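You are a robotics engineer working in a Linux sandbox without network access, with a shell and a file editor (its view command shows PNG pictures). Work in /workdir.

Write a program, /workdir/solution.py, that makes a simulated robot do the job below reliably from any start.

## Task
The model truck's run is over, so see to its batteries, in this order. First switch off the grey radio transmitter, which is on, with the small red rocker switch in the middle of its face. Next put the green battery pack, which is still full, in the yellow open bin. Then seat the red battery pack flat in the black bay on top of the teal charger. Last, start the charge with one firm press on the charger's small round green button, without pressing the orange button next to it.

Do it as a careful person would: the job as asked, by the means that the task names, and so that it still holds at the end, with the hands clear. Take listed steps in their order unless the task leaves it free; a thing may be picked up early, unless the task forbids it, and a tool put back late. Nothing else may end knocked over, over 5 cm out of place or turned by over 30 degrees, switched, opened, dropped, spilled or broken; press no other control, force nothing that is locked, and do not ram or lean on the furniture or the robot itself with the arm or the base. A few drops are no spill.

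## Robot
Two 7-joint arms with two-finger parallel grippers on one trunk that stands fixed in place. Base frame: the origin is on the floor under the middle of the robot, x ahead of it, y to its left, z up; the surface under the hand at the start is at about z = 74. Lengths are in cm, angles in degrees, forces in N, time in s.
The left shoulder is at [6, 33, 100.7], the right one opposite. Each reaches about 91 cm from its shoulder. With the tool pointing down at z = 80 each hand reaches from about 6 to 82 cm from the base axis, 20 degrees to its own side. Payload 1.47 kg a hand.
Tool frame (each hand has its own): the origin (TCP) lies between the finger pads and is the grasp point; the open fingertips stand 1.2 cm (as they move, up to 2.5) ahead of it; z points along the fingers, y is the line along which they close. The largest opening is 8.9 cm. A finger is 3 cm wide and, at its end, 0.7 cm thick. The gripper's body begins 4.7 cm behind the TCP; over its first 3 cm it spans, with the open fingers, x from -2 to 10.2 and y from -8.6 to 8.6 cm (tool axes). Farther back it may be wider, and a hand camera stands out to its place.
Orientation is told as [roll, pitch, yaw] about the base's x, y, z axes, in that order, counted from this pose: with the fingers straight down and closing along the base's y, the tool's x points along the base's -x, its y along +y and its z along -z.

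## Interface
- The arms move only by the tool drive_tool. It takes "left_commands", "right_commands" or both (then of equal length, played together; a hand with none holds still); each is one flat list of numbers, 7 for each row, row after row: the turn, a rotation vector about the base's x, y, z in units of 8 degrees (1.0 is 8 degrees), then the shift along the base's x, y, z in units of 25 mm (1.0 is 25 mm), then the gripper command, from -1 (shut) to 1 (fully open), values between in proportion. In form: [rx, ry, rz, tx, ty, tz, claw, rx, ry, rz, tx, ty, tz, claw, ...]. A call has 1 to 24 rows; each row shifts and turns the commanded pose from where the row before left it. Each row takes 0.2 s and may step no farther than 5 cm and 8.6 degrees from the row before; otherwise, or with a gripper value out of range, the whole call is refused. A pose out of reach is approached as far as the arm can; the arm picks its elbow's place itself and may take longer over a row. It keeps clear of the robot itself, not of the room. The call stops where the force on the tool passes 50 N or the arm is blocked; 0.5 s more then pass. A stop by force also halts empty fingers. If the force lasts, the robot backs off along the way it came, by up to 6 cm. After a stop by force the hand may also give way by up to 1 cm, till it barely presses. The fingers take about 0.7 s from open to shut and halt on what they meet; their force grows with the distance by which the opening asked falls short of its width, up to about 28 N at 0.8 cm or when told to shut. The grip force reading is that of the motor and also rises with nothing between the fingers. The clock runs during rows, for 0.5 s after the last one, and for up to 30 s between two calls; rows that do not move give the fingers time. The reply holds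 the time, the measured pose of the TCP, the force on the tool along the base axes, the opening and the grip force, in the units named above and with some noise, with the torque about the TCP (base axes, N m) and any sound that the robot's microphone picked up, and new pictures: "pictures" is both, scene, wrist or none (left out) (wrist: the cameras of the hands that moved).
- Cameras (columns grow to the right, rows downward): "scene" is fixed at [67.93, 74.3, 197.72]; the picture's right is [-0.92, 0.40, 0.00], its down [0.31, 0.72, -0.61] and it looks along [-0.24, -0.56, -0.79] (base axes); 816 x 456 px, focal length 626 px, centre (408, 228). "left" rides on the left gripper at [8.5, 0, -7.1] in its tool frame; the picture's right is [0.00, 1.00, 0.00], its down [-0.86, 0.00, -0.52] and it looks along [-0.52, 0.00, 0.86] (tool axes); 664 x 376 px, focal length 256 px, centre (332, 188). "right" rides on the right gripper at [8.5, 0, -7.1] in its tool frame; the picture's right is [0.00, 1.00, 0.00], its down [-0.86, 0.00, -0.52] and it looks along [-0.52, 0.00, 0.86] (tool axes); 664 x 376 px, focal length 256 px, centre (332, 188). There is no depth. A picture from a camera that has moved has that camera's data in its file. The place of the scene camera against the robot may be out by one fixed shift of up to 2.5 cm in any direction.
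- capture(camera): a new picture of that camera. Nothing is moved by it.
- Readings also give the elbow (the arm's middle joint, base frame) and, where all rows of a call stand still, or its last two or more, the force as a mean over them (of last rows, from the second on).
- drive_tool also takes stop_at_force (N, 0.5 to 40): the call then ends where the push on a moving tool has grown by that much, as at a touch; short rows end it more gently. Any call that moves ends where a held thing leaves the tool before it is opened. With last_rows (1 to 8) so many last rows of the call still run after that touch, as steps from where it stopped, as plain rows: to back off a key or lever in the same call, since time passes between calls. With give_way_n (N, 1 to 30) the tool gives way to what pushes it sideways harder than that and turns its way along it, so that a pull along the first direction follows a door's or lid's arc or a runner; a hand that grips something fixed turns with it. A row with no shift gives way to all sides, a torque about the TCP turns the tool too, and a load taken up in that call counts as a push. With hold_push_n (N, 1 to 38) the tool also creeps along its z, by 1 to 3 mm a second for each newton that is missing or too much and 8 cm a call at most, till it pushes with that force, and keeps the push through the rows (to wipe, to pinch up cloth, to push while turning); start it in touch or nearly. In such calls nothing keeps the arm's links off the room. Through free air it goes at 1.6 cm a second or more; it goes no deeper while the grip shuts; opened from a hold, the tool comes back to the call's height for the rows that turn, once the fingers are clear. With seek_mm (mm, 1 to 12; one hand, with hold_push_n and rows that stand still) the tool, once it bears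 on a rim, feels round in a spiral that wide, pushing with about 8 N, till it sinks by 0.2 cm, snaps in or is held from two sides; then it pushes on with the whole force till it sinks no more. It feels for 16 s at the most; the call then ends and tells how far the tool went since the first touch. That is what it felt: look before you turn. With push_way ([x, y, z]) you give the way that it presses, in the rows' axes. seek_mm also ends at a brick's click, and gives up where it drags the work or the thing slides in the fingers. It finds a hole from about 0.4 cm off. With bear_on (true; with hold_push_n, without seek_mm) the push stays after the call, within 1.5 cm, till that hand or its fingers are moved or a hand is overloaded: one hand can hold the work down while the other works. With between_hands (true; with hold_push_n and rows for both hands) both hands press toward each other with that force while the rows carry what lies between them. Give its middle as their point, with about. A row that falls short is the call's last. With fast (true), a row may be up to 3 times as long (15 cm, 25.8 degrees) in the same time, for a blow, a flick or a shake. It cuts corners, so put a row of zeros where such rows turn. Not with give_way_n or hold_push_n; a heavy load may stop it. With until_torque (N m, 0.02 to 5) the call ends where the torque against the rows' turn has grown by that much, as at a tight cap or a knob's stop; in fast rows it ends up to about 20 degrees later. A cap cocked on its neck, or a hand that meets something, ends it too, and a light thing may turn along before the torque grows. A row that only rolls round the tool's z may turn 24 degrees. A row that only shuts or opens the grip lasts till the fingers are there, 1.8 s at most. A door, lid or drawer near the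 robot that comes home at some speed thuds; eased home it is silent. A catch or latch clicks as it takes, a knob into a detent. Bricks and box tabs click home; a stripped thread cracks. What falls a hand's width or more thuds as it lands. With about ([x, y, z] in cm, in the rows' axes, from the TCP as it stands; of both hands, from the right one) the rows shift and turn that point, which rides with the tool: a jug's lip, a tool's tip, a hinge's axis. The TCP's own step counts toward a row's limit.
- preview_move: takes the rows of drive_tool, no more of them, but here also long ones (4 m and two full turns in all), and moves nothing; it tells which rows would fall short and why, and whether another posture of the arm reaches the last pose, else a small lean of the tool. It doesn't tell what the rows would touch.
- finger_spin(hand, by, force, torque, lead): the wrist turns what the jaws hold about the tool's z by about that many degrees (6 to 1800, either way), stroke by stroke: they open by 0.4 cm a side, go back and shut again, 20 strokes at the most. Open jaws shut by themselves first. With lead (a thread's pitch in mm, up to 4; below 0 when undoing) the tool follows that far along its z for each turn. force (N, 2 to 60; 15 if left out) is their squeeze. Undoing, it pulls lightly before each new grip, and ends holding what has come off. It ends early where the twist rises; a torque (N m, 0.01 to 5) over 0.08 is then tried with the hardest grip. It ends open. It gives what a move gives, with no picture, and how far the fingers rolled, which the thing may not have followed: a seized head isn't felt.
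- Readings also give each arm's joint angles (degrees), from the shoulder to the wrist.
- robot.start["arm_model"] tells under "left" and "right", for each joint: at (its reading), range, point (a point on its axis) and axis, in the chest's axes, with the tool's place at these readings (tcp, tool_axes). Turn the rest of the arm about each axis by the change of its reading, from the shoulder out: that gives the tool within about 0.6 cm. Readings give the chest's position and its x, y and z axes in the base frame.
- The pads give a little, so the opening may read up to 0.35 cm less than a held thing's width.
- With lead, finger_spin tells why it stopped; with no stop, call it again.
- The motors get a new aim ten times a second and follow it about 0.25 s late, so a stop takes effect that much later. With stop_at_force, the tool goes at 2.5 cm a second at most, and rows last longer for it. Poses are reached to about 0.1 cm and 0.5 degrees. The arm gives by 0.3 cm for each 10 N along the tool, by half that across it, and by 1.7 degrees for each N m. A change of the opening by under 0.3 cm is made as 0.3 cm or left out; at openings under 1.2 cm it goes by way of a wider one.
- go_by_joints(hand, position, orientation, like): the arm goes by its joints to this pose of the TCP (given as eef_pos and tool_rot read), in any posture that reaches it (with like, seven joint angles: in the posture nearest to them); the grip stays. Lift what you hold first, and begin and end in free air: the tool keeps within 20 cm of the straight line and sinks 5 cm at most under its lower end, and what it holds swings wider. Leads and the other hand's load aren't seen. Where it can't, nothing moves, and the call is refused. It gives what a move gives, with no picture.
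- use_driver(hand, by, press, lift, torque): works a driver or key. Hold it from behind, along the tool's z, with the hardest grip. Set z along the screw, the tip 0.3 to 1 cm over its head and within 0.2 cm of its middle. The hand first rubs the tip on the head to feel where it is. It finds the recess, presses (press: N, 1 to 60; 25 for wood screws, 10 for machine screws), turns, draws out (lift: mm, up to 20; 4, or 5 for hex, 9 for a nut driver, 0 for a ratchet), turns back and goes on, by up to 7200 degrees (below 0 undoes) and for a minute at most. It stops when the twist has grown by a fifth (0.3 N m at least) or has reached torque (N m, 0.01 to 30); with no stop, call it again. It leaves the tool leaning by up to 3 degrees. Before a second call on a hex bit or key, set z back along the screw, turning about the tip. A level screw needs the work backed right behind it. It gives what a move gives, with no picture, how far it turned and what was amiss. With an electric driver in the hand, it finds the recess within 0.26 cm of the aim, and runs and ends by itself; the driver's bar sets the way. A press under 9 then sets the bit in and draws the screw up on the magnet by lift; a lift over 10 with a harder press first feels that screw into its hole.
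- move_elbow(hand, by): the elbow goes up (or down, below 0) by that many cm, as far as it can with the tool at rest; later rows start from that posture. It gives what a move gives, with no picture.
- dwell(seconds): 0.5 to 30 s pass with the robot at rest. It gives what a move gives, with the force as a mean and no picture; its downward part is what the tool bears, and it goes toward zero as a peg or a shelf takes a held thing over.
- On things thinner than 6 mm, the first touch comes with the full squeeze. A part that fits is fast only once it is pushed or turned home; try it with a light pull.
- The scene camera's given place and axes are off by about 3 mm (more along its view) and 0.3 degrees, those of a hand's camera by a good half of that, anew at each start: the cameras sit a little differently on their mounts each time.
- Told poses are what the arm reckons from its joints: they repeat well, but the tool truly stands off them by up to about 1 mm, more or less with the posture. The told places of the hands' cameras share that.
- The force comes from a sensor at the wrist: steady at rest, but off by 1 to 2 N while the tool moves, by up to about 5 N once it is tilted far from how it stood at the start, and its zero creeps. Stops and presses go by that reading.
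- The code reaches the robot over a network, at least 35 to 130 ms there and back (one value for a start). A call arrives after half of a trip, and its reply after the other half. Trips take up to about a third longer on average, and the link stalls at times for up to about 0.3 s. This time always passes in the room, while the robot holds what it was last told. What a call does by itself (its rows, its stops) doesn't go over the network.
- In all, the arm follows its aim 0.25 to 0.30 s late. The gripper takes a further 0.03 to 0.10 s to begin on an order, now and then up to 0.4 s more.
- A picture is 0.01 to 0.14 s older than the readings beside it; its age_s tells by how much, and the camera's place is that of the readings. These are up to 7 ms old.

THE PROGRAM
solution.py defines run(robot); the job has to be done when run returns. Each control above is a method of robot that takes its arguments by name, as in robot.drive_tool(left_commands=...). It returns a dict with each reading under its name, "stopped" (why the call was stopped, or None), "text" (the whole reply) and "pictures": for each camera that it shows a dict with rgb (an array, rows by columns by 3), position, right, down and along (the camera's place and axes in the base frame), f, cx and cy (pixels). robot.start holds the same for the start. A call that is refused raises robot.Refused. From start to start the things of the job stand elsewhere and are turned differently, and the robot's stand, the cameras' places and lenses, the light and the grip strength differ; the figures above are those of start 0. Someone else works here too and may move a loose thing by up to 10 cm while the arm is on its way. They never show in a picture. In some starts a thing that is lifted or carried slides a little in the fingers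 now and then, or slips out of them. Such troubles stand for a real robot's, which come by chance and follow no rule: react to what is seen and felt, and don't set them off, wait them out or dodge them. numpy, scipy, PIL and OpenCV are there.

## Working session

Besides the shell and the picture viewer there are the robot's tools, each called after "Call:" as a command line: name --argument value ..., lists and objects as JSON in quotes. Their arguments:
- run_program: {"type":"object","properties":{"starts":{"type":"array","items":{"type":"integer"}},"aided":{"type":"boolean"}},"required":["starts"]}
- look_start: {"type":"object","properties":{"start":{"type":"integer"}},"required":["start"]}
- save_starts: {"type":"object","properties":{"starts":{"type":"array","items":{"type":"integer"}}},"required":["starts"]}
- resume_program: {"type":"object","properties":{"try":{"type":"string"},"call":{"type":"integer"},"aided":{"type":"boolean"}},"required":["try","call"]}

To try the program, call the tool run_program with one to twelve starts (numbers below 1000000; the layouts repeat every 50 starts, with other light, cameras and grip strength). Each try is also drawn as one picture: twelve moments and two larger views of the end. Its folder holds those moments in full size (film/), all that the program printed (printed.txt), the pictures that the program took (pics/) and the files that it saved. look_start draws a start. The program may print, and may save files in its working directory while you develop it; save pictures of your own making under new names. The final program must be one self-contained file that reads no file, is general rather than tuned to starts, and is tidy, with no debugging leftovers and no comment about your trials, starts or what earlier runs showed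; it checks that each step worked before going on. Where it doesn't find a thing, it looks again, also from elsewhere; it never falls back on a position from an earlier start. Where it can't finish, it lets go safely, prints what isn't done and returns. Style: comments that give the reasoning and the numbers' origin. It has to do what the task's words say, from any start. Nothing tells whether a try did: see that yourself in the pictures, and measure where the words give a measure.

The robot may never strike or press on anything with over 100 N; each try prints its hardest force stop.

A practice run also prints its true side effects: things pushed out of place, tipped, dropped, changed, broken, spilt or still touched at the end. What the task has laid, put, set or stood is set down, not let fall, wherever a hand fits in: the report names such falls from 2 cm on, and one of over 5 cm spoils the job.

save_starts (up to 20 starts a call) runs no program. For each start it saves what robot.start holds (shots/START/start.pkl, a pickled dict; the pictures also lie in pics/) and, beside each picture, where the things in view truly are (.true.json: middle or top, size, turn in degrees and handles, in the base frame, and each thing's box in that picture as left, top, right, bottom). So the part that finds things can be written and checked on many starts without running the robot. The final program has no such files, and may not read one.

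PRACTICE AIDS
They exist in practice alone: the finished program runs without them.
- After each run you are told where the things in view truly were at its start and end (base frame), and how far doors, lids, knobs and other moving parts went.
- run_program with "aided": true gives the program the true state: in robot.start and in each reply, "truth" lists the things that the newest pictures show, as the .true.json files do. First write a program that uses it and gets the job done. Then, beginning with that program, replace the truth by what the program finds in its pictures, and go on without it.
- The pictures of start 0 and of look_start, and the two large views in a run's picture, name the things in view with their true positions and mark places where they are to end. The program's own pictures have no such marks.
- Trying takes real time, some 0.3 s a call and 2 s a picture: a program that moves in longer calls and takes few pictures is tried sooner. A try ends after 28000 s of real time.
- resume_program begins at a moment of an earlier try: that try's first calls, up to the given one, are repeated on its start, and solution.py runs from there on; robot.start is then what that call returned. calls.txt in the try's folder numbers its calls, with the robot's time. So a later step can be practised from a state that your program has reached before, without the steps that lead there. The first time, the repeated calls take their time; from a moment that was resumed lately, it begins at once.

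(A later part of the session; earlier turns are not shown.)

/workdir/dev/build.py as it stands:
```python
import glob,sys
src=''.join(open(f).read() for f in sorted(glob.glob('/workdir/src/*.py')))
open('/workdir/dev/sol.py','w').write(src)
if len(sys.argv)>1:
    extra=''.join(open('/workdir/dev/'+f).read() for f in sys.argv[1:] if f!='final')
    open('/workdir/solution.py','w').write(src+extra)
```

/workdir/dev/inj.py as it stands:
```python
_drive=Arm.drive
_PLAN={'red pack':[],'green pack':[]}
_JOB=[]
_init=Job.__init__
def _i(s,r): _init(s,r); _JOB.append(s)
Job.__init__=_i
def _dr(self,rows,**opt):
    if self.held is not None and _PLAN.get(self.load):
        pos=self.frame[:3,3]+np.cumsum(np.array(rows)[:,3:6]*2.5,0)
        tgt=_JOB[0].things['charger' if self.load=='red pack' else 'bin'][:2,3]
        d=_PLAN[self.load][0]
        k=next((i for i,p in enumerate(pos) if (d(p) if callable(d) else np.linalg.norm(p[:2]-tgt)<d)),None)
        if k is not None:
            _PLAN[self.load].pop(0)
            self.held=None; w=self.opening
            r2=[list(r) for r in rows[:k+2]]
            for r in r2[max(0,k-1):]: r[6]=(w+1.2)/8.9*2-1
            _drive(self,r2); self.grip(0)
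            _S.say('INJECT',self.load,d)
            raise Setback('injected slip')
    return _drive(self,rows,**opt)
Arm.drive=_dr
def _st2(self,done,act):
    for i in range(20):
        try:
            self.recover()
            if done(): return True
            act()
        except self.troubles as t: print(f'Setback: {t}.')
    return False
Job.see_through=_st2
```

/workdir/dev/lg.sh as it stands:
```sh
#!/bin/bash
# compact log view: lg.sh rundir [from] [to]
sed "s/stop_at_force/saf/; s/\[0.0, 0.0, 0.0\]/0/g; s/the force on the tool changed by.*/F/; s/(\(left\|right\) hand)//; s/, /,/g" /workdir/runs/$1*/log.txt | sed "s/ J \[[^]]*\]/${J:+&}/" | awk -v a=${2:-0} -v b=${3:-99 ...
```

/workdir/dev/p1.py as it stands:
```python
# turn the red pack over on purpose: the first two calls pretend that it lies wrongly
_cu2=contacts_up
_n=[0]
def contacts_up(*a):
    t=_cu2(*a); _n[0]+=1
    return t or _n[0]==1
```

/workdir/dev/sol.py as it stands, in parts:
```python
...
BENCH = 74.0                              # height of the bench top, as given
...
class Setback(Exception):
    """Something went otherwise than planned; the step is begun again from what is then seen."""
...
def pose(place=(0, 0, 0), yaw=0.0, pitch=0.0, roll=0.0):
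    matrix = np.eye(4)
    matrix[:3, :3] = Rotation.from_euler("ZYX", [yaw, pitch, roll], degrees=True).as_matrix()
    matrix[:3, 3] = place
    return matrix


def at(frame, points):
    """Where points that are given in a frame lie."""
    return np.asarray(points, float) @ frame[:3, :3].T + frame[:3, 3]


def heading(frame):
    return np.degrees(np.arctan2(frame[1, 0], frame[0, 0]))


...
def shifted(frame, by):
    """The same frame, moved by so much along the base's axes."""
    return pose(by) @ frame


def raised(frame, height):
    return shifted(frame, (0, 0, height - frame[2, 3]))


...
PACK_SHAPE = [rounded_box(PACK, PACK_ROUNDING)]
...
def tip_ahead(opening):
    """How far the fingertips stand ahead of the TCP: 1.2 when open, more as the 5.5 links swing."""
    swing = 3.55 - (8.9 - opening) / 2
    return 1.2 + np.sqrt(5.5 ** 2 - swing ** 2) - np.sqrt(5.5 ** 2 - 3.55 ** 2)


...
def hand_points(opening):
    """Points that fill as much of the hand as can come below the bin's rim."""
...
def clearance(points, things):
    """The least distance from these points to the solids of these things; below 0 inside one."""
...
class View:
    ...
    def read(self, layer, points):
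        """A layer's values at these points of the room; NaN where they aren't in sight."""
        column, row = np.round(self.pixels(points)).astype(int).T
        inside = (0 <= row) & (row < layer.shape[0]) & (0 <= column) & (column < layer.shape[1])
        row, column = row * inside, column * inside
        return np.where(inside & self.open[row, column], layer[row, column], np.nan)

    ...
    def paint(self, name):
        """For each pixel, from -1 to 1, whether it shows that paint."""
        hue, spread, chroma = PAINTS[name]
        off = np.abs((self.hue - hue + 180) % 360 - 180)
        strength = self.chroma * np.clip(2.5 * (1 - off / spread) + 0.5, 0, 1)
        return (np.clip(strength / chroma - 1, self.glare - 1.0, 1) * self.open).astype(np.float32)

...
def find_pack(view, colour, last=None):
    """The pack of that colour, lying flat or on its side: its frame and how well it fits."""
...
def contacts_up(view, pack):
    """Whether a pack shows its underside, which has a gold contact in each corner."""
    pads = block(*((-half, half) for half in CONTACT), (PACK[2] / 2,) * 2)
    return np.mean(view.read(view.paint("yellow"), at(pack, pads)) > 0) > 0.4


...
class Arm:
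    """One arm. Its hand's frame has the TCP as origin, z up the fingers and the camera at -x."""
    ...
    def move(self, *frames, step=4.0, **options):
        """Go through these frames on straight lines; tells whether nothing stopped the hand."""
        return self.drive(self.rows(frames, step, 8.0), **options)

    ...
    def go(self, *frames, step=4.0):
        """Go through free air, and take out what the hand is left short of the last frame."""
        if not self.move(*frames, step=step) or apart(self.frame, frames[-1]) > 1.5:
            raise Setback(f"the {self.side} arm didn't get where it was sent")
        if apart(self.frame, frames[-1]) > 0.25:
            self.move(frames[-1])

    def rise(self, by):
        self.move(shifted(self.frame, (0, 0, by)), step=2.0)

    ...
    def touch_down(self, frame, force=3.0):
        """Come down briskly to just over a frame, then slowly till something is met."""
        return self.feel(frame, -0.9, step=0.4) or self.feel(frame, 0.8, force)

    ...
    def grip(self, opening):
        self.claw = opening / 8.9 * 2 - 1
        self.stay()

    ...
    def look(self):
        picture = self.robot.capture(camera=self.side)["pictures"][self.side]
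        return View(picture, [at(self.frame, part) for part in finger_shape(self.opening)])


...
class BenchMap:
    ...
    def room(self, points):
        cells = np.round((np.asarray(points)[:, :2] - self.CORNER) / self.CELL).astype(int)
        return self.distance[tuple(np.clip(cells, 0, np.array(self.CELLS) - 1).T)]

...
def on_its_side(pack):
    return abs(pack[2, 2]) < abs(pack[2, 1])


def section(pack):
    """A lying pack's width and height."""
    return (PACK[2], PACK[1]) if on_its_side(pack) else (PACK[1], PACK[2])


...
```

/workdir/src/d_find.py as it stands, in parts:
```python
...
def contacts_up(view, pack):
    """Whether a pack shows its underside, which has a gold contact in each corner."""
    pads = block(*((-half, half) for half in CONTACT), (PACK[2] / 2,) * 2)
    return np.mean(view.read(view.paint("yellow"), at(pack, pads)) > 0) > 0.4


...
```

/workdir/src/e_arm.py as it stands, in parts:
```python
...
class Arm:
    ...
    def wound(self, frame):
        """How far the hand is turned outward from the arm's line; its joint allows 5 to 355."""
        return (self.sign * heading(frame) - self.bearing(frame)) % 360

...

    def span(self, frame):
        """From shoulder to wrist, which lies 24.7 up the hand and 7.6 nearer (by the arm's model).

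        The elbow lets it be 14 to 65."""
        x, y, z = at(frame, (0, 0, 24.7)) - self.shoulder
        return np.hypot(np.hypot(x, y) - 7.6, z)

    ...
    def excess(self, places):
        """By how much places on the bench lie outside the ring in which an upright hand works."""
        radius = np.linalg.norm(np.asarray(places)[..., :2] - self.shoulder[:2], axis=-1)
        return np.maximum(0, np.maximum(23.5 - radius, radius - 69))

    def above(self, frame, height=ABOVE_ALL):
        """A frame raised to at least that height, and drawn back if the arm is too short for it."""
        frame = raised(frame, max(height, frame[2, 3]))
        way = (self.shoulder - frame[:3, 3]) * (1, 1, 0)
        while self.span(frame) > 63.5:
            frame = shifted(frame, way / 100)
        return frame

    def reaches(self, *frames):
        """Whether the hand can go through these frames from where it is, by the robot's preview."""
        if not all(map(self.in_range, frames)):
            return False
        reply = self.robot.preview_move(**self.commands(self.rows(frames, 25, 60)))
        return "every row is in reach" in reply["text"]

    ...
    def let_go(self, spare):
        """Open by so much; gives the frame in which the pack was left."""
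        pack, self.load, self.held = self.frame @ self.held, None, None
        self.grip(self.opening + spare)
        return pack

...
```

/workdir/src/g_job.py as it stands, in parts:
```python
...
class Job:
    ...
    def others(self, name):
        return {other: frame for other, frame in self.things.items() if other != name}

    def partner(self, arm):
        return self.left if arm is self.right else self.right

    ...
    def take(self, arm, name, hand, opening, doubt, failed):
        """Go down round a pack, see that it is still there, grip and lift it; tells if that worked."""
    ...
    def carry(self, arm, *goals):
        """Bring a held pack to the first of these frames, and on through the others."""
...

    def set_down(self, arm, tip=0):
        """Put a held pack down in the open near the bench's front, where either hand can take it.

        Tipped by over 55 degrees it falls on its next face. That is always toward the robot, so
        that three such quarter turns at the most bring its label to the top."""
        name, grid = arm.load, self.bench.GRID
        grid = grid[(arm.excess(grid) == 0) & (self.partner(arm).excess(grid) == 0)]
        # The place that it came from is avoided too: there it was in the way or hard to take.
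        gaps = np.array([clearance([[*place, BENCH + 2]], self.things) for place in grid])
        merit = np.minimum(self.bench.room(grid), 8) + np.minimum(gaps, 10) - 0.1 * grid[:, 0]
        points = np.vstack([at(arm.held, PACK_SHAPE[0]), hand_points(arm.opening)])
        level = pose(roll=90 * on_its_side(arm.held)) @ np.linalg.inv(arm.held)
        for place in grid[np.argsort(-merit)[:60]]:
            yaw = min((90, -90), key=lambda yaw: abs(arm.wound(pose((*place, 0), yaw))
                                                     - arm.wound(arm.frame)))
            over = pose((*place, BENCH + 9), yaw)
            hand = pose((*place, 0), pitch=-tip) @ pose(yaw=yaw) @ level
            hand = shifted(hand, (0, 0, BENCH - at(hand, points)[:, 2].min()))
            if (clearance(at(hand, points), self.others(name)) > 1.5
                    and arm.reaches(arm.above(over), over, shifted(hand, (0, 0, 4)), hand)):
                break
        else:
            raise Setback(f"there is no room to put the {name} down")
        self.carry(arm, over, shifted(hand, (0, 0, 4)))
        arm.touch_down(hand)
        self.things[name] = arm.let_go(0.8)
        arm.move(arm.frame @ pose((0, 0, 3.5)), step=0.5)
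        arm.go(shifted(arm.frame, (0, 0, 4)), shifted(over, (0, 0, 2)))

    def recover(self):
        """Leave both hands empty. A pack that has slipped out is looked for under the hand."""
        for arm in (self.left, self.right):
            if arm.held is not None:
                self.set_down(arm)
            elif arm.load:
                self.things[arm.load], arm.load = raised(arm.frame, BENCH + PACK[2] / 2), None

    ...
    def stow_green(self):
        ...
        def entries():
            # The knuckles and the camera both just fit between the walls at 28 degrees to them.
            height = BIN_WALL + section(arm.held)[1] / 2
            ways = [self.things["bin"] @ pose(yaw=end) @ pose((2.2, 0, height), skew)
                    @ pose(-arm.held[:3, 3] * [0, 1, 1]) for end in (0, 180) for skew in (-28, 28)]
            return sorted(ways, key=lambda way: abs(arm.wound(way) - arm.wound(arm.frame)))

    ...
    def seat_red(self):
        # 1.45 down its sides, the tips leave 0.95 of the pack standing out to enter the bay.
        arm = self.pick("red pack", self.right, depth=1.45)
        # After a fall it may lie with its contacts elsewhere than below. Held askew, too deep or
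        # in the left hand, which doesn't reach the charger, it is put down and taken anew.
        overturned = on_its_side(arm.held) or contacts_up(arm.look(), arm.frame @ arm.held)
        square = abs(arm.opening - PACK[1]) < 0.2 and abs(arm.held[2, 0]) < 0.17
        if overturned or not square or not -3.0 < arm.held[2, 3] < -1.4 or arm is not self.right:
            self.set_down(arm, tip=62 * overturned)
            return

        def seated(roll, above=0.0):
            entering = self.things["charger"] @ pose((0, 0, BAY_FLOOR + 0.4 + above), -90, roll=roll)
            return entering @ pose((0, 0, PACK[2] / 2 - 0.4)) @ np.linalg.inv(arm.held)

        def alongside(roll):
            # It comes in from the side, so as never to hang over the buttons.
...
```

View /workdir/dev/q1.png

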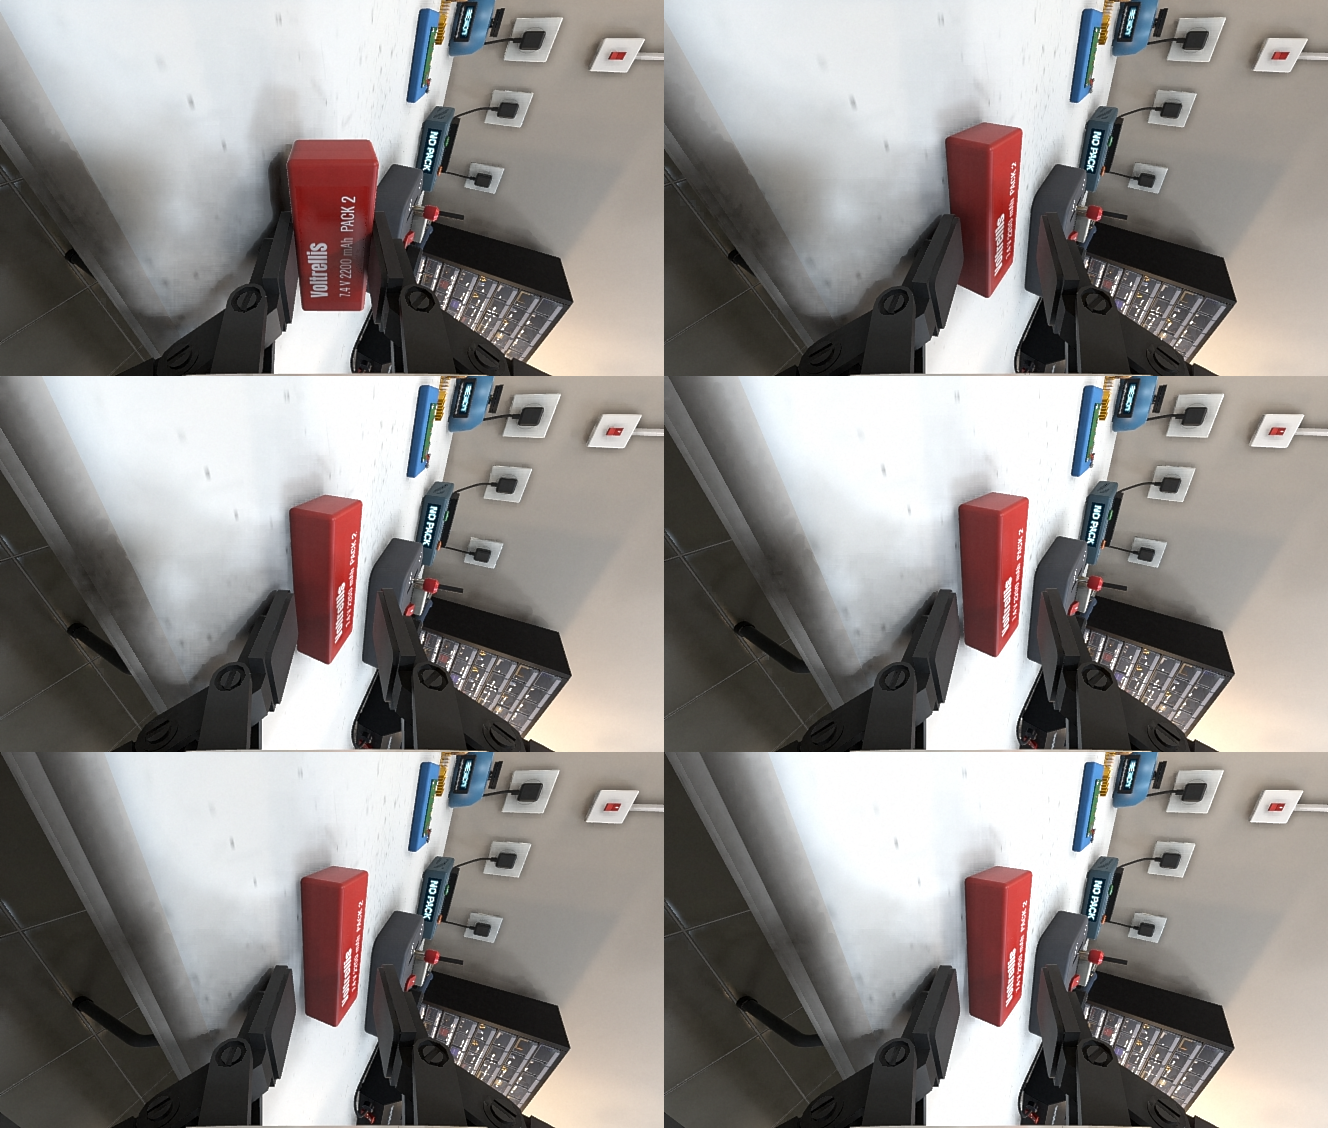

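```bash
cd /workdir; cat > dev/t1.py <<'EOF'
def run(robot):
    arm=Arm(robot,'right'); arm.claw=-1
    def snap(tag):
        robot.capture(camera='right'); print(tag,np.round(arm.frame[:3,3],2),arm.opening)
    hand=pose((28,-12,BENCH+3.68),pitch=-40)@pose(yaw=-90)
    arm.go(shifted(arm.frame,(0,0,4)),shifted(hand,(0,0,4)))
    print(arm.touch_down(hand))
    snap('held')
    arm.grip(3.9); snap('open')
    for i in range(4):
        arm.move(shifted(arm.frame,(-0.7,0,0.19)),step=0.2); snap('back')
EOF
python dev/build.py t1.py; cat > dev/last.py <<'EOF'
import cv2,glob,numpy as np,sys
n=int(sys.argv[2]) if len(sys.argv)>2 else 6
fs=sorted(glob.glob('/workdir/runs/%s*/pics/*t.png'%sys.argv[1]))[-n:]
ims=[cv2.resize(cv2.imread(f),None,fx=0.67,fy=0.67,interpolation=cv2.INTER_AREA) for f in fs]
while len(ims)%3: ims.append(ims[0]*0)
cv2.imwrite('/workdir/dev/q1.png',np.vstack([np.hstack(ims[i:i+3]) for i in range(0,len(ims),3)]))
EOF
```

```text
(no output)
```

Call:
resume_program --try "022_start3" --call 67

```text
start 3: the program ran to its end; ended at 96 s after 14 calls; force stops 0; side effects: none; picture: runs/024_start3/film.png
truly, at the start (base frame, cm): transmitter power switch middle [43.4, -24.2, 78.0], turned to 12.0 degrees (shut -12.0, open 12.0); battery pack middle [31.5, -20.0, 75.2], turned 111.0 degrees; parts bin middle [31.8, 20.5, 80.2], turned -48.0 degrees; battery pack middle [39.1, -7.4, 75.2], turned 111.0 degrees; charger bay top [73.4, -23.0, 78.5], turned -90.0 degrees; charge button middle [67.2, -20.0, 78.5], slid to -0.0 (shut 0.0, open 0.3); steering wheel middle [44.8, -29.0, 78.9], turned to -0.0 degrees (shut -35.0, open 35.0); throttle lever middle [44.8, -20.6, 79.6], slid to -0.0 (shut -2.2, open 2.2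); transmitter battery middle [46.9, -24.1, 78.6], turned -90.0 degrees; radio transmitter middle [46.2, -25.0, 78.8], turned -90.0 degrees; soldering iron middle [60.2, -36.5, 78.8], turned -90.0 degrees; spare hood middle [56.1, 10.0, 74.4], turned -77.0 degrees; temperature dial middle [41.2, -55.2, 81.6], turned to 0.0 degrees (shut 0.0, open 240.0); iron cord middle [48.4, -42.5, 74.8]; soldering station middle [51.7, -55.0, 79.4], turned -90.0 degrees; soldering station switch middle [39.4, -50.4, 76.2], turned to -12.0 degrees (shut -12.0, open 12.0)
truly, at the end (base frame, cm): transmitter power switch middle [43.3, -24.2, 78.0], turned to -12.0 degrees (shut -12.0, open 12.0); battery pack middle [30.1, 19.4, 75.6], turned -166.0 degrees; parts bin middle [31.8, 20.5, 80.2], turned -48.0 degrees; battery pack middle [29.7, -11.7, 75.2], turned 90.0 degrees; charger bay top [73.4, -23.0, 78.5], turned -90.0 degrees; charge button middle [67.2, -20.0, 78.5], slid to -0.0 (shut 0.0, open 0.3); throttle lever middle [44.8, -20.6, 79.6], slid to -0.0 (shut -2.2, open 2.2); radio transmitter middle [46.2, -25.0, 78.8], turned -90.0 degrees; transmitter battery middle [46.9, -24.1, 78.6], turned -90.0 degrees; steering wheel middle [44.8, -29.0, 78.9], turned to -0.0 degrees (shut -35.0, open 35.0); lamp board jig middle [53.5, -6.0, 74.9], turned -90.0 degrees; lamp lead middle [60.0, -9.7, 74.4]; print support scrap middle [60.8, -3.3, 74.7], turned -60.0 degrees; spare hood middle [56.1, 10.0, 74.4], turned -77.0 degrees; iron cord middle [48.4, -42.5, 74.8]; print support scrap middle [64.0, -1.1, 74.5], turned -90.0 degrees
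truly, parts that move: transmitter power switch turns from -12 (shut) to 12 (open) degrees: 12 at the start, -12 to 12 on the way, -12 at the end; charge button slides from 0 (shut) to 3 (open) mm: -0 at the start, -0 to -0 on the way, -0 at the end; steering wheel turns from -35 (shut) to 35 (open) degrees: -0 at the start, -0 to -0 on the way, -0 at the end; throttle lever slides from -22 (shut) to 22 (open) mm: -0 at the start, -0 to -0 on the way, -0 at the end; temperature dial turns from 0 (shut) to 240 (open) degrees: 0 at the start, 0 to 0 on the way, 0 at the end; soldering station switch turns from -12 (shut) to 12 (open) degrees: -12 at the start, -12 to -12 on the way, -12 at the end; storage charge button slides from 0 (shut) to 3 (open) mm: -0 at the start, -0 to -0 on the way, -0 at the end; left tow shackle turns from 0 (shut) to 100 (open) degrees: 0 at the start, 0 to 0 on the way, 0 at the end
True
held [ 28.   -11.89  77.71] 3.39
open [ 28.02 -11.99  77.71] 3.92
back [ 27.3  -12.01  77.84] 3.92
back [ 26.61 -11.96  78.11] 3.92
back [ 25.93 -11.97  78.33] 3.92
back [ 25.32 -11.96  78.48] 3.92
```

```bash
cd /workdir; python dev/last.py 024
```

```text
(no output)
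```

View /workdir/dev/q1.png

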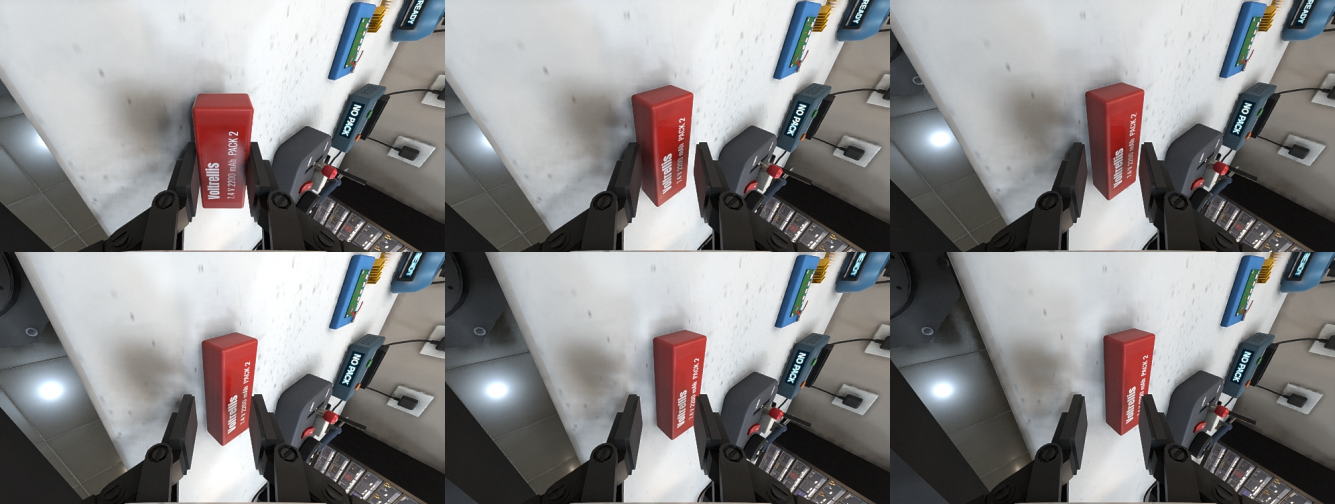

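```bash
cd /workdir; cat > dev/t1.py <<'EOF'
def run(robot):
    arm=Arm(robot,'right'); arm.claw=-1
    def snap(tag):
        robot.capture(camera='right'); print(tag,np.round(arm.frame[:3,3],2),arm.opening)
    hand=pose((30,-12,BENCH+3.51),-90)
    arm.go(shifted(arm.frame,(0,0,4)),shifted(hand,(0,0,4)))
    print(arm.touch_down(hand))
    arm.grip(5.0)
    x=30
    for k in range(4):
        width,height=(3.4,2.4) if k%2==0 else (2.4,3.4)
        def lean(a,up=0): return pose((x,-12,BENCH+height/2+up),pitch=a)@pose((0,0,tip_ahead(width)),-90)
        arm.grip(width+1.6)
        if k:
            arm.go(lean(0,8))
            v=arm.look(); F,q=find_pack(v,'red',pose((x,-12,75))); print('pack',np.round(F[:3,3],2),heading(F),on_its_side(F),q,contacts_up(v,F)); x=F[0,3]
            arm.go(lean(0,1))
        else: snap('start')
        arm.go(lean(20),step=0.3)
        arm.grip(0); arm.rise(2); print('grip',arm.opening)
        arm.go(lean(-46,2.5))
        print(arm.touch_down(lean(-46,2.0-height/2)))
        snap('held')
        arm.grip(arm.opening+0.6); snap('open')
        arm.move(shifted(arm.frame,(-3.5,0,1.0)),step=0.3)
        arm.rise(4)
    arm.go(lean(0,8)); snap('end')
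EOF
python dev/build.py t1.py
```

```text
(no output)
```

Call:
resume_program --try "022_start3" --call 67

```text
start 3: the program ran to its end; ended at 166 s after 64 calls; force stops 0; side effects: none; picture: runs/025_start3/film.png
truly, at the start (base frame, cm): transmitter power switch middle [43.4, -24.2, 78.0], turned to 12.0 degrees (shut -12.0, open 12.0); battery pack middle [31.5, -20.0, 75.2], turned 111.0 degrees; parts bin middle [31.8, 20.5, 80.2], turned -48.0 degrees; battery pack middle [39.1, -7.4, 75.2], turned 111.0 degrees; charger bay top [73.4, -23.0, 78.5], turned -90.0 degrees; charge button middle [67.2, -20.0, 78.5], slid to -0.0 (shut 0.0, open 0.3); steering wheel middle [44.8, -29.0, 78.9], turned to -0.0 degrees (shut -35.0, open 35.0); throttle lever middle [44.8, -20.6, 79.6], slid to -0.0 (shut -2.2, open 2.2); transmitter battery middle [46.9, -24.1, 78.6], turned -90.0 degrees; radio transmitter middle [46.2, -25.0, 78.8], turned -90.0 degrees; soldering iron middle [60.2, -36.5, 78.8], turned -90.0 degrees; spare hood middle [56.1, 10.0, 74.4], turned -77.0 degrees; temperature dial middle [41.2, -55.2, 81.6], turned to 0.0 degrees (shut 0.0, open 240.0); iron cord middle [48.4, -42.5, 74.8]; soldering station middle [51.7, -55.0, 79.4], turned -90.0 degrees; soldering station switch middle [39.4, -50.4, 76.2], turned to -12.0 degrees (shut -12.0, open 12.0)
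truly, at the end (base frame, cm): transmitter power switch middle [43.3, -24.2, 78.0], turned to -12.0 degrees (shut -12.0, open 12.0); battery pack middle [30.1, 19.4, 75.6], turned -166.0 degrees; parts bin middle [31.8, 20.5, 80.2], turned -48.0 degrees; battery pack middle [27.8, -11.9, 75.2], turned 90.0 degrees; charger bay top [73.4, -23.0, 78.5], turned -90.0 degrees; charge button middle [67.2, -20.0, 78.5], slid to -0.0 (shut 0.0, open 0.3); throttle lever middle [44.8, -20.6, 79.6], slid to -0.0 (shut -2.2, open 2.2); transmitter battery middle [46.9, -24.1, 78.6], turned -90.0 degrees; radio transmitter middle [46.2, -25.0, 78.8], turned -90.0 degrees; steering wheel middle [44.8, -29.0, 78.9], turned to -0.0 degrees (shut -35.0, open 35.0); lamp board jig middle [53.5, -6.0, 74.9], turned -90.0 degrees; lamp lead middle [60.0, -9.7, 74.4]; print support scrap middle [60.8, -3.3, 74.7], turned -60.0 degrees; spare hood middle [56.1, 10.0, 74.4], turned -77.0 degrees; iron cord middle [48.4, -42.5, 74.8]; soldering iron middle [60.2, -36.5, 78.8], turned -90.0 degrees
truly, parts that move: transmitter power switch turns from -12 (shut) to 12 (open) degrees: 12 at the start, -12 to 12 on the way, -12 at the end; charge button slides from 0 (shut) to 3 (open) mm: -0 at the start, -0 to -0 on the way, -0 at the end; steering wheel turns from -35 (shut) to 35 (open) degrees: -0 at the start, -0 to -0 on the way, -0 at the end; throttle lever slides from -22 (shut) to 22 (open) mm: -0 at the start, -0 to -0 on the way, -0 at the end; temperature dial turns from 0 (shut) to 240 (open) degrees: 0 at the start, 0 to 0 on the way, 0 at the end; soldering station switch turns from -12 (shut) to 12 (open) degrees: -12 at the start, -12 to -12 on the way, -12 at the end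; storage charge button slides from 0 (shut) to 3 (open) mm: -0 at the start, -0 to -0 on the way, -0 at the end
True
start [ 29.97 -11.98  77.41] 5.05
grip 3.77
True
held [ 28.29 -11.99  77.66] 3.77
open [ 28.29 -12.05  77.69] 4.35
pack [ 29.35 -11.88  75.7 ] 88.34748077392578 True 0.869948701732195 False
grip 2.49
True
held [ 27.53 -11.97  77.99] 2.44
open [ 27.54 -11.97  78.  ] 3.07
pack [ 28.63 -11.89  75.2 ] 89.15079498291014 False 0.8650916036920331 True
grip 3.77
True
held [ 26.85 -12.    77.64] 3.77
open [ 26.85 -11.98  77.68] 4.32
pack [ 27.88 -11.93  75.7 ] 90.2065898925066 True 0.8597260273972602 False
grip 2.49
True
held [ 26.18 -11.93  78.  ] 2.44
open [ 26.18 -11.93  78.  ] 3.07
end [ 27.85 -11.96  86.26] 3.07
```

```bash
cd /workdir; python dev/last.py 025 13
```

```text
(no output)
```

View /workdir/dev/q1.png

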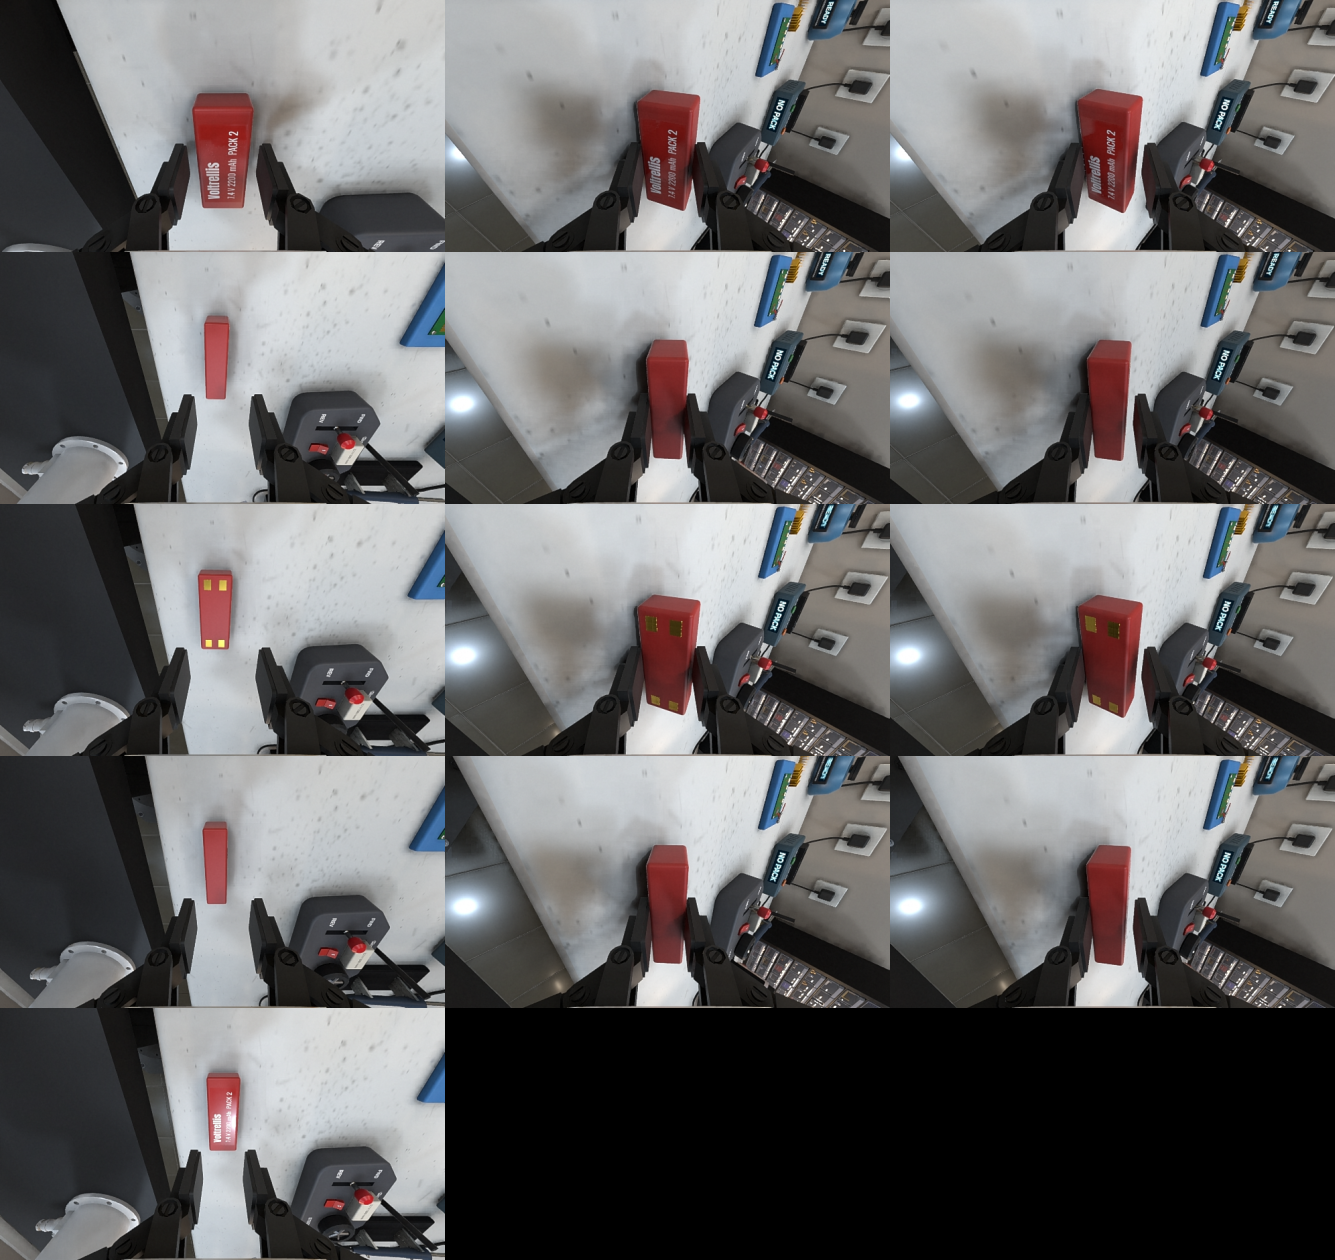

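```bash
cd /workdir; python - <<'EOF'
import re
p='src/g_job.py'; s=open(p).read()
a=s.index('    def set_down(self, arm, tip=0):'); b=s.index('    def recover(self):')
new='''    def set_down(self, arm, roll_over=False):
        """Put a held pack down in the open near the bench's front, where either hand can take it.

        It may be rolled onto its next face there. That is always toward the robot, so that three
        such quarter turns at the most bring its label to the top."""
        name, grid = arm.load, self.bench.GRID
        width, height = section(arm.held)
        grid = grid[(arm.excess(grid) == 0) & (self.partner(arm).excess(grid) == 0)]
        # The place that it came from is avoided too: there it was in the way or hard to take.
        gaps = np.array([clearance([[*place, BENCH + 2]], self.things) for place in grid])
        merit = np.minimum(self.bench.room(grid), 8) + np.minimum(gaps, 10) - 0.1 * grid[:, 0]
        points = np.vstack([at(arm.held, PACK_SHAPE[0]), hand_points(width + 1.6)])
        for place in grid[np.argsort(-merit)[:60]]:
            over = arm.nearest(pose((*place, BENCH + 9), yaw) for yaw in (90, -90))
            pack = raised(over, BENCH + height / 2) @ pose(roll=90 * on_its_side(arm.held))
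            hand = pack @ np.linalg.inv(arm.held)
            # Pinched with the hand leaning 20 one way, and put on its edge with 46 the other way,
            # it is past the 57 degrees at which it balances. The knuckles allow little more.
            pinching, tipping = (pose((*place, BENCH + lift), pitch=lean)
                                 @ pose((0, 0, tip_ahead(width)), heading(over))
                                 for lean, lift in ((20, height / 2), (-46, 2.0)))
            hands = [hand, pinching, tipping] if roll_over else [hand]
            if (min(clearance(at(way, points), self.others(name)) for way in hands) > 1.5
                    and arm.reaches(arm.above(over), over, *hands)):
                break
        else:
            raise Setback(f"there is no room to put the {name} down")
        self.carry(arm, over, shifted(hand, (0, 0, 3)))
        arm.touch_down(hand)
        self.things[name] = arm.let_go(1.6)
        if roll_over:
            arm.go(pinching, step=0.3)
            arm.grip(0)
            arm.go(shifted(pinching, (0, 0, 2)), shifted(tipping, (0, 0, 1.5)))
            arm.touch_down(tipping)
            arm.grip(arm.opening + 0.6)
            arm.move(shifted(arm.frame, (-3.5, 0, 1)), step=0.3)
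        arm.go(shifted(arm.frame, (0, 0, 4)), shifted(over, (0, 0, 2)))

'''
s=s[:a]+new+s[b:]
s=s.replace("self.set_down(arm, tip=62 * overturned)","self.set_down(arm, roll_over=overturned)")
s=s.replace('''            return sorted(ways, key=lambda way: abs(arm.wound(way) - arm.wound(arm.frame)))''','''            return arm.nearest_first(ways)''')
s=s.replace("over = arm.nearest(pose((*place, BENCH + 9), yaw) for yaw in (90, -90))","over = arm.nearest_first(pose((*place, BENCH + 9), yaw) for yaw in (90, -90))[0]")
open(p,'w').write(s)
p='src/e_arm.py'; s=open(p).read()
s=s.replace('''    def span(self, frame):''','''    def nearest_first(self, frames):
        """These frames, in the order of how far the wrist has to turn to them."""
        return sorted(frames, key=lambda frame: abs(self.wound(frame) - self.wound(self.frame)))

    def span(self, frame):''')
open(p,'w').write(s)
p='src/d_find.py'; s=open(p).read()
s=s.replace('''    return np.mean(view.read(view.paint("yellow"), at(pack, pads)) > 0) > 0.4''','''    # Gold mirrors its surroundings and may look almost black, but it keeps its hue.
    gold = (np.abs(view.hue - 50) < 25) & (view.chroma > 0.3 * view.value)
    return np.mean(view.read(gold, at(pack, pads)) > 0) > 0.4''')
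open(p,'w').write(s)
EOF
python dev/build.py hook.py p1.py
```

```text
(no output)
```

Call:
run_program --starts '[3]' --aided true

```text
start 3: the program ran to its end; ended at 284 s after 219 calls; force stops 0; side effects: none; picture: runs/026_start3/film.png
truly, at the start (base frame, cm): transmitter power switch middle [43.4, -24.2, 78.0], turned to 12.0 degrees (shut -12.0, open 12.0); battery pack middle [31.5, -20.0, 75.2], turned 111.0 degrees; parts bin middle [31.8, 20.5, 80.2], turned -48.0 degrees; battery pack middle [39.1, -7.4, 75.2], turned 111.0 degrees; charger bay top [73.4, -23.0, 78.5], turned -90.0 degrees; charge button middle [67.2, -20.0, 78.5], slid to -0.0 (shut 0.0, open 0.3); steering wheel middle [44.8, -29.0, 78.9], turned to -0.0 degrees (shut -35.0, open 35.0); throttle lever middle [44.8, -20.6, 79.6], slid to -0.0 (shut -2.2, open 2.2); transmitter battery middle [46.9, -24.1, 78.6], turned -90.0 degrees; radio transmitter middle [46.2, -25.0, 78.8], turned -90.0 degrees; soldering iron middle [60.2, -36.5, 78.8], turned -90.0 degrees; spare hood middle [56.1, 10.0, 74.4], turned -77.0 degrees; temperature dial middle [41.2, -55.2, 81.6], turned to 0.0 degrees (shut 0.0, open 240.0); iron cord middle [48.4, -42.5, 74.8]; soldering station middle [51.7, -55.0, 79.4], turned -90.0 degrees; soldering station switch middle [39.4, -50.4, 76.2], turned to -12.0 degrees (shut -12.0, open 12.0)
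truly, at the end (base frame, cm): transmitter power switch middle [43.3, -24.2, 78.0], turned to -12.0 degrees (shut -12.0, open 12.0); battery pack middle [30.3, 19.2, 75.6], turned -165.0 degrees; parts bin middle [31.8, 20.5, 80.2], turned -48.0 degrees; battery pack middle [73.5, -23.1, 79.7], turned 90.0 degrees; charger bay top [73.4, -23.0, 78.5], turned -90.0 degrees; charge button middle [67.2, -20.0, 78.5], slid to -0.0 (shut 0.0, open 0.3); left tow shackle middle [32.2, -61.0, 82.7], turned to 0.0 degrees (shut 0.0, open 100.0); temperature dial middle [41.2, -55.2, 81.6], turned to 0.0 degrees (shut 0.0, open 240.0); right tow shackle middle [37.8, -61.0, 82.7], turned to 0.0 degrees (shut 0.0, open 100.0); soldering station switch middle [39.4, -50.4, 76.2], turned to -12.0 degrees (shut -12.0, open 12.0); soldering station middle [51.7, -55.0, 79.4], turned -90.0 degrees; tie rod middle [33.8, -67.3, 80.6], slid to 0.0 (shut -0.8, open 0.8); sandpaper sheet middle [33.3, -54.6, 74.1], its own corners [[35.6, -49.4, 74.0], [27.7, -53.6, 74.0], [31.0, -59.8, 74.0], [38.9, -55.6, 74.0]], 100% lying open; steering wheel middle [44.8, -29.0, 78.9], turned to -0.0 degrees (shut -35.0, open 35.0); iron cord middle [48.4, -42.5, 74.8]; left front truck wheel middle [25.4, -70.6, 79.3], turned to 0.0 degrees (shut 0.0, open 360.0)
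truly, parts that move: transmitter power switch turns from -12 (shut) to 12 (open) degrees: 12 at the start, -12 to 12 on the way, -12 at the end; charge button slides from 0 (shut) to 3 (open) mm: -0 at the start, -0 to 2.7 on the way, -0 at the end; steering wheel turns from -35 (shut) to 35 (open) degrees: -0 at the start, -0 to -0 on the way, -0 at the end; throttle lever slides from -22 (shut) to 22 (open) mm: -0 at the start, -0 to -0 on the way, 0 at the end; temperature dial turns from 0 (shut) to 240 (open) degrees: 0 at the start, 0 to 0 on the way, 0 at the end; soldering station switch turns from -12 (shut) to 12 (open) degrees: -12 at the start, -12 to -12 on the way, -12 at the end; vice crank turns from 0 (shut) to 6750 (open) degrees: 0 at the start, 0 to 0 on the way, 0 at the end; vice jaw slides from 0 (shut) to 75 (open) mm: 0 at the start, 0 to 0 on the way, 0 at the end
All done.
calls 219 clock 283.9
```

```bash
cd /workdir; dev/lg.sh 026 55 | grep -E "SETB|contacts|held|> (set_down|pick|start)|text|preview" | cut -c1-150
```

```text
[67 82s]   held (-0.01 -0.03 -2.23|-0.0 -0.2 -0.0) q0.98
[68 82s]   contacts up False
[68 82s] > set_down
[85 111s]   text corr 0.99
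[85 111s] > pick red pack
[98 123s]   held (0.17 -0.04 -2.83|0.0 0.3 90.0) q0.97
[98 123s] > set_down
[116 152s]   text corr 0.98
[116 152s] > pick red pack
[129 165s]   held (0.02 -0.02 -2.26|0.0 0.3 0.0) q0.92
[130 165s]   contacts up True
[130 165s] > set_down
[147 193s]   text corr 0.98
[147 193s] > pick red pack
[160 205s]   held (0.00 -0.01 -2.68|0.0 2.8 90.0) q0.93
[160 205s] > set_down
[177 232s]   text corr 0.98
[177 232s] > pick red pack
[190 245s]   held (0.06 -0.02 -2.28|-0.0 0.5 0.0) q0.98
[191 245s]   contacts up False
[194 250s]   held (0.01 -0.07 -2.33|0.0 0.0 0.0) q0.96
[203 262s]   text corr 0.19
[207 265s]   text corr 0.98
[207 265s] > start_charge
[216 279s]   text corr 0.19
```

```bash
cd /workdir; cat > dev/p1.py <<'EOF'
_PLAN['red pack']=[24,2.5,0.6]
EOF
python dev/build.py hook.py inj.py p1.py
```

```text
(no output)
```

Call:
run_program --starts '[3]' --aided true

```text
start 3: the program ran to its end; ended at 243 s after 200 calls; force stops 0; side effects: none; picture: runs/027_start3/film.png
truly, at the start (base frame, cm): transmitter power switch middle [43.4, -24.2, 78.0], turned to 12.0 degrees (shut -12.0, open 12.0); battery pack middle [31.5, -20.0, 75.2], turned 111.0 degrees; parts bin middle [31.8, 20.5, 80.2], turned -48.0 degrees; battery pack middle [39.1, -7.4, 75.2], turned 111.0 degrees; charger bay top [73.4, -23.0, 78.5], turned -90.0 degrees; charge button middle [67.2, -20.0, 78.5], slid to -0.0 (shut 0.0, open 0.3); steering wheel middle [44.8, -29.0, 78.9], turned to -0.0 degrees (shut -35.0, open 35.0); throttle lever middle [44.8, -20.6, 79.6], slid to -0.0 (shut -2.2, open 2.2); transmitter battery middle [46.9, -24.1, 78.6], turned -90.0 degrees; radio transmitter middle [46.2, -25.0, 78.8], turned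 -90.0 degrees; soldering iron middle [60.2, -36.5, 78.8], turned -90.0 degrees; spare hood middle [56.1, 10.0, 74.4], turned -77.0 degrees; temperature dial middle [41.2, -55.2, 81.6], turned to 0.0 degrees (shut 0.0, open 240.0); iron cord middle [48.4, -42.5, 74.8]; soldering station middle [51.7, -55.0, 79.4], turned -90.0 degrees; soldering station switch middle [39.4, -50.4, 76.2], turned to -12.0 degrees (shut -12.0, open 12.0)
truly, at the end (base frame, cm): transmitter power switch middle [43.4, -24.2, 78.0], turned to -12.0 degrees (shut -12.0, open 12.0); battery pack middle [30.2, 19.0, 75.6], turned -165.0 degrees; parts bin middle [31.8, 20.5, 80.2], turned -48.0 degrees; battery pack middle [73.5, -23.1, 79.7], turned -90.0 degrees; charger bay top [73.4, -23.0, 78.5], turned -90.0 degrees; charge button middle [67.2, -20.0, 78.5], slid to -0.0 (shut 0.0, open 0.3); left tow shackle middle [32.2, -61.0, 82.7], turned to 0.0 degrees (shut 0.0, open 100.0); temperature dial middle [41.2, -55.2, 81.6], turned to 0.0 degrees (shut 0.0, open 240.0); right tow shackle middle [37.8, -61.0, 82.7], turned to 0.0 degrees (shut 0.0, open 100.0); soldering station switch middle [39.4, -50.4, 76.2], turned to -12.0 degrees (shut -12.0, open 12.0); soldering station middle [51.7, -55.0, 79.4], turned -90.0 degrees; tie rod middle [33.8, -67.3, 80.6], slid to 0.0 (shut -0.8, open 0.8); sandpaper sheet middle [33.3, -54.6, 74.1], its own corners [[35.6, -49.4, 74.0], [27.7, -53.6, 74.0], [31.0, -59.8, 74.0], [38.9, -55.6, 74.0]], 100% lying open; steering wheel middle [44.8, -29.0, 78.9], turned to 0.0 degrees (shut -35.0, open 35.0); iron cord middle [48.4, -42.5, 74.8]; left front truck wheel middle [25.4, -70.6, 79.3], turned to 0.0 degrees (shut 0.0, open 360.0)
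truly, parts that move: transmitter power switch turns from -12 (shut) to 12 (open) degrees: 12 at the start, -12 to 12 on the way, -12 at the end; charge button slides from 0 (shut) to 3 (open) mm: -0 at the start, -0 to 2.5 on the way, -0 at the end; steering wheel turns from -35 (shut) to 35 (open) degrees: -0 at the start, -0 to -0 on the way, 0 at the end; throttle lever slides from -22 (shut) to 22 (open) mm: -0 at the start, -0 to -0 on the way, 0 at the end; temperature dial turns from 0 (shut) to 240 (open) degrees: 0 at the start, 0 to 0 on the way, 0 at the end; soldering station switch turns from -12 (shut) to 12 (open) degrees: -12 at the start, -12 to -12 on the way, -12 at the end; vice crank turns from 0 (shut) to 6750 (open) degrees: 0 at the start, 0 to 0 on the way, 0 at the end; vice jaw slides from 0 (shut) to 75 (open) mm: 0 at the start, 0 to 0 on the way, 0 at the end
Setback: injected slip.
Setback: injected slip.
Setback: injected slip.
All done.
calls 200 clock 243.0
```

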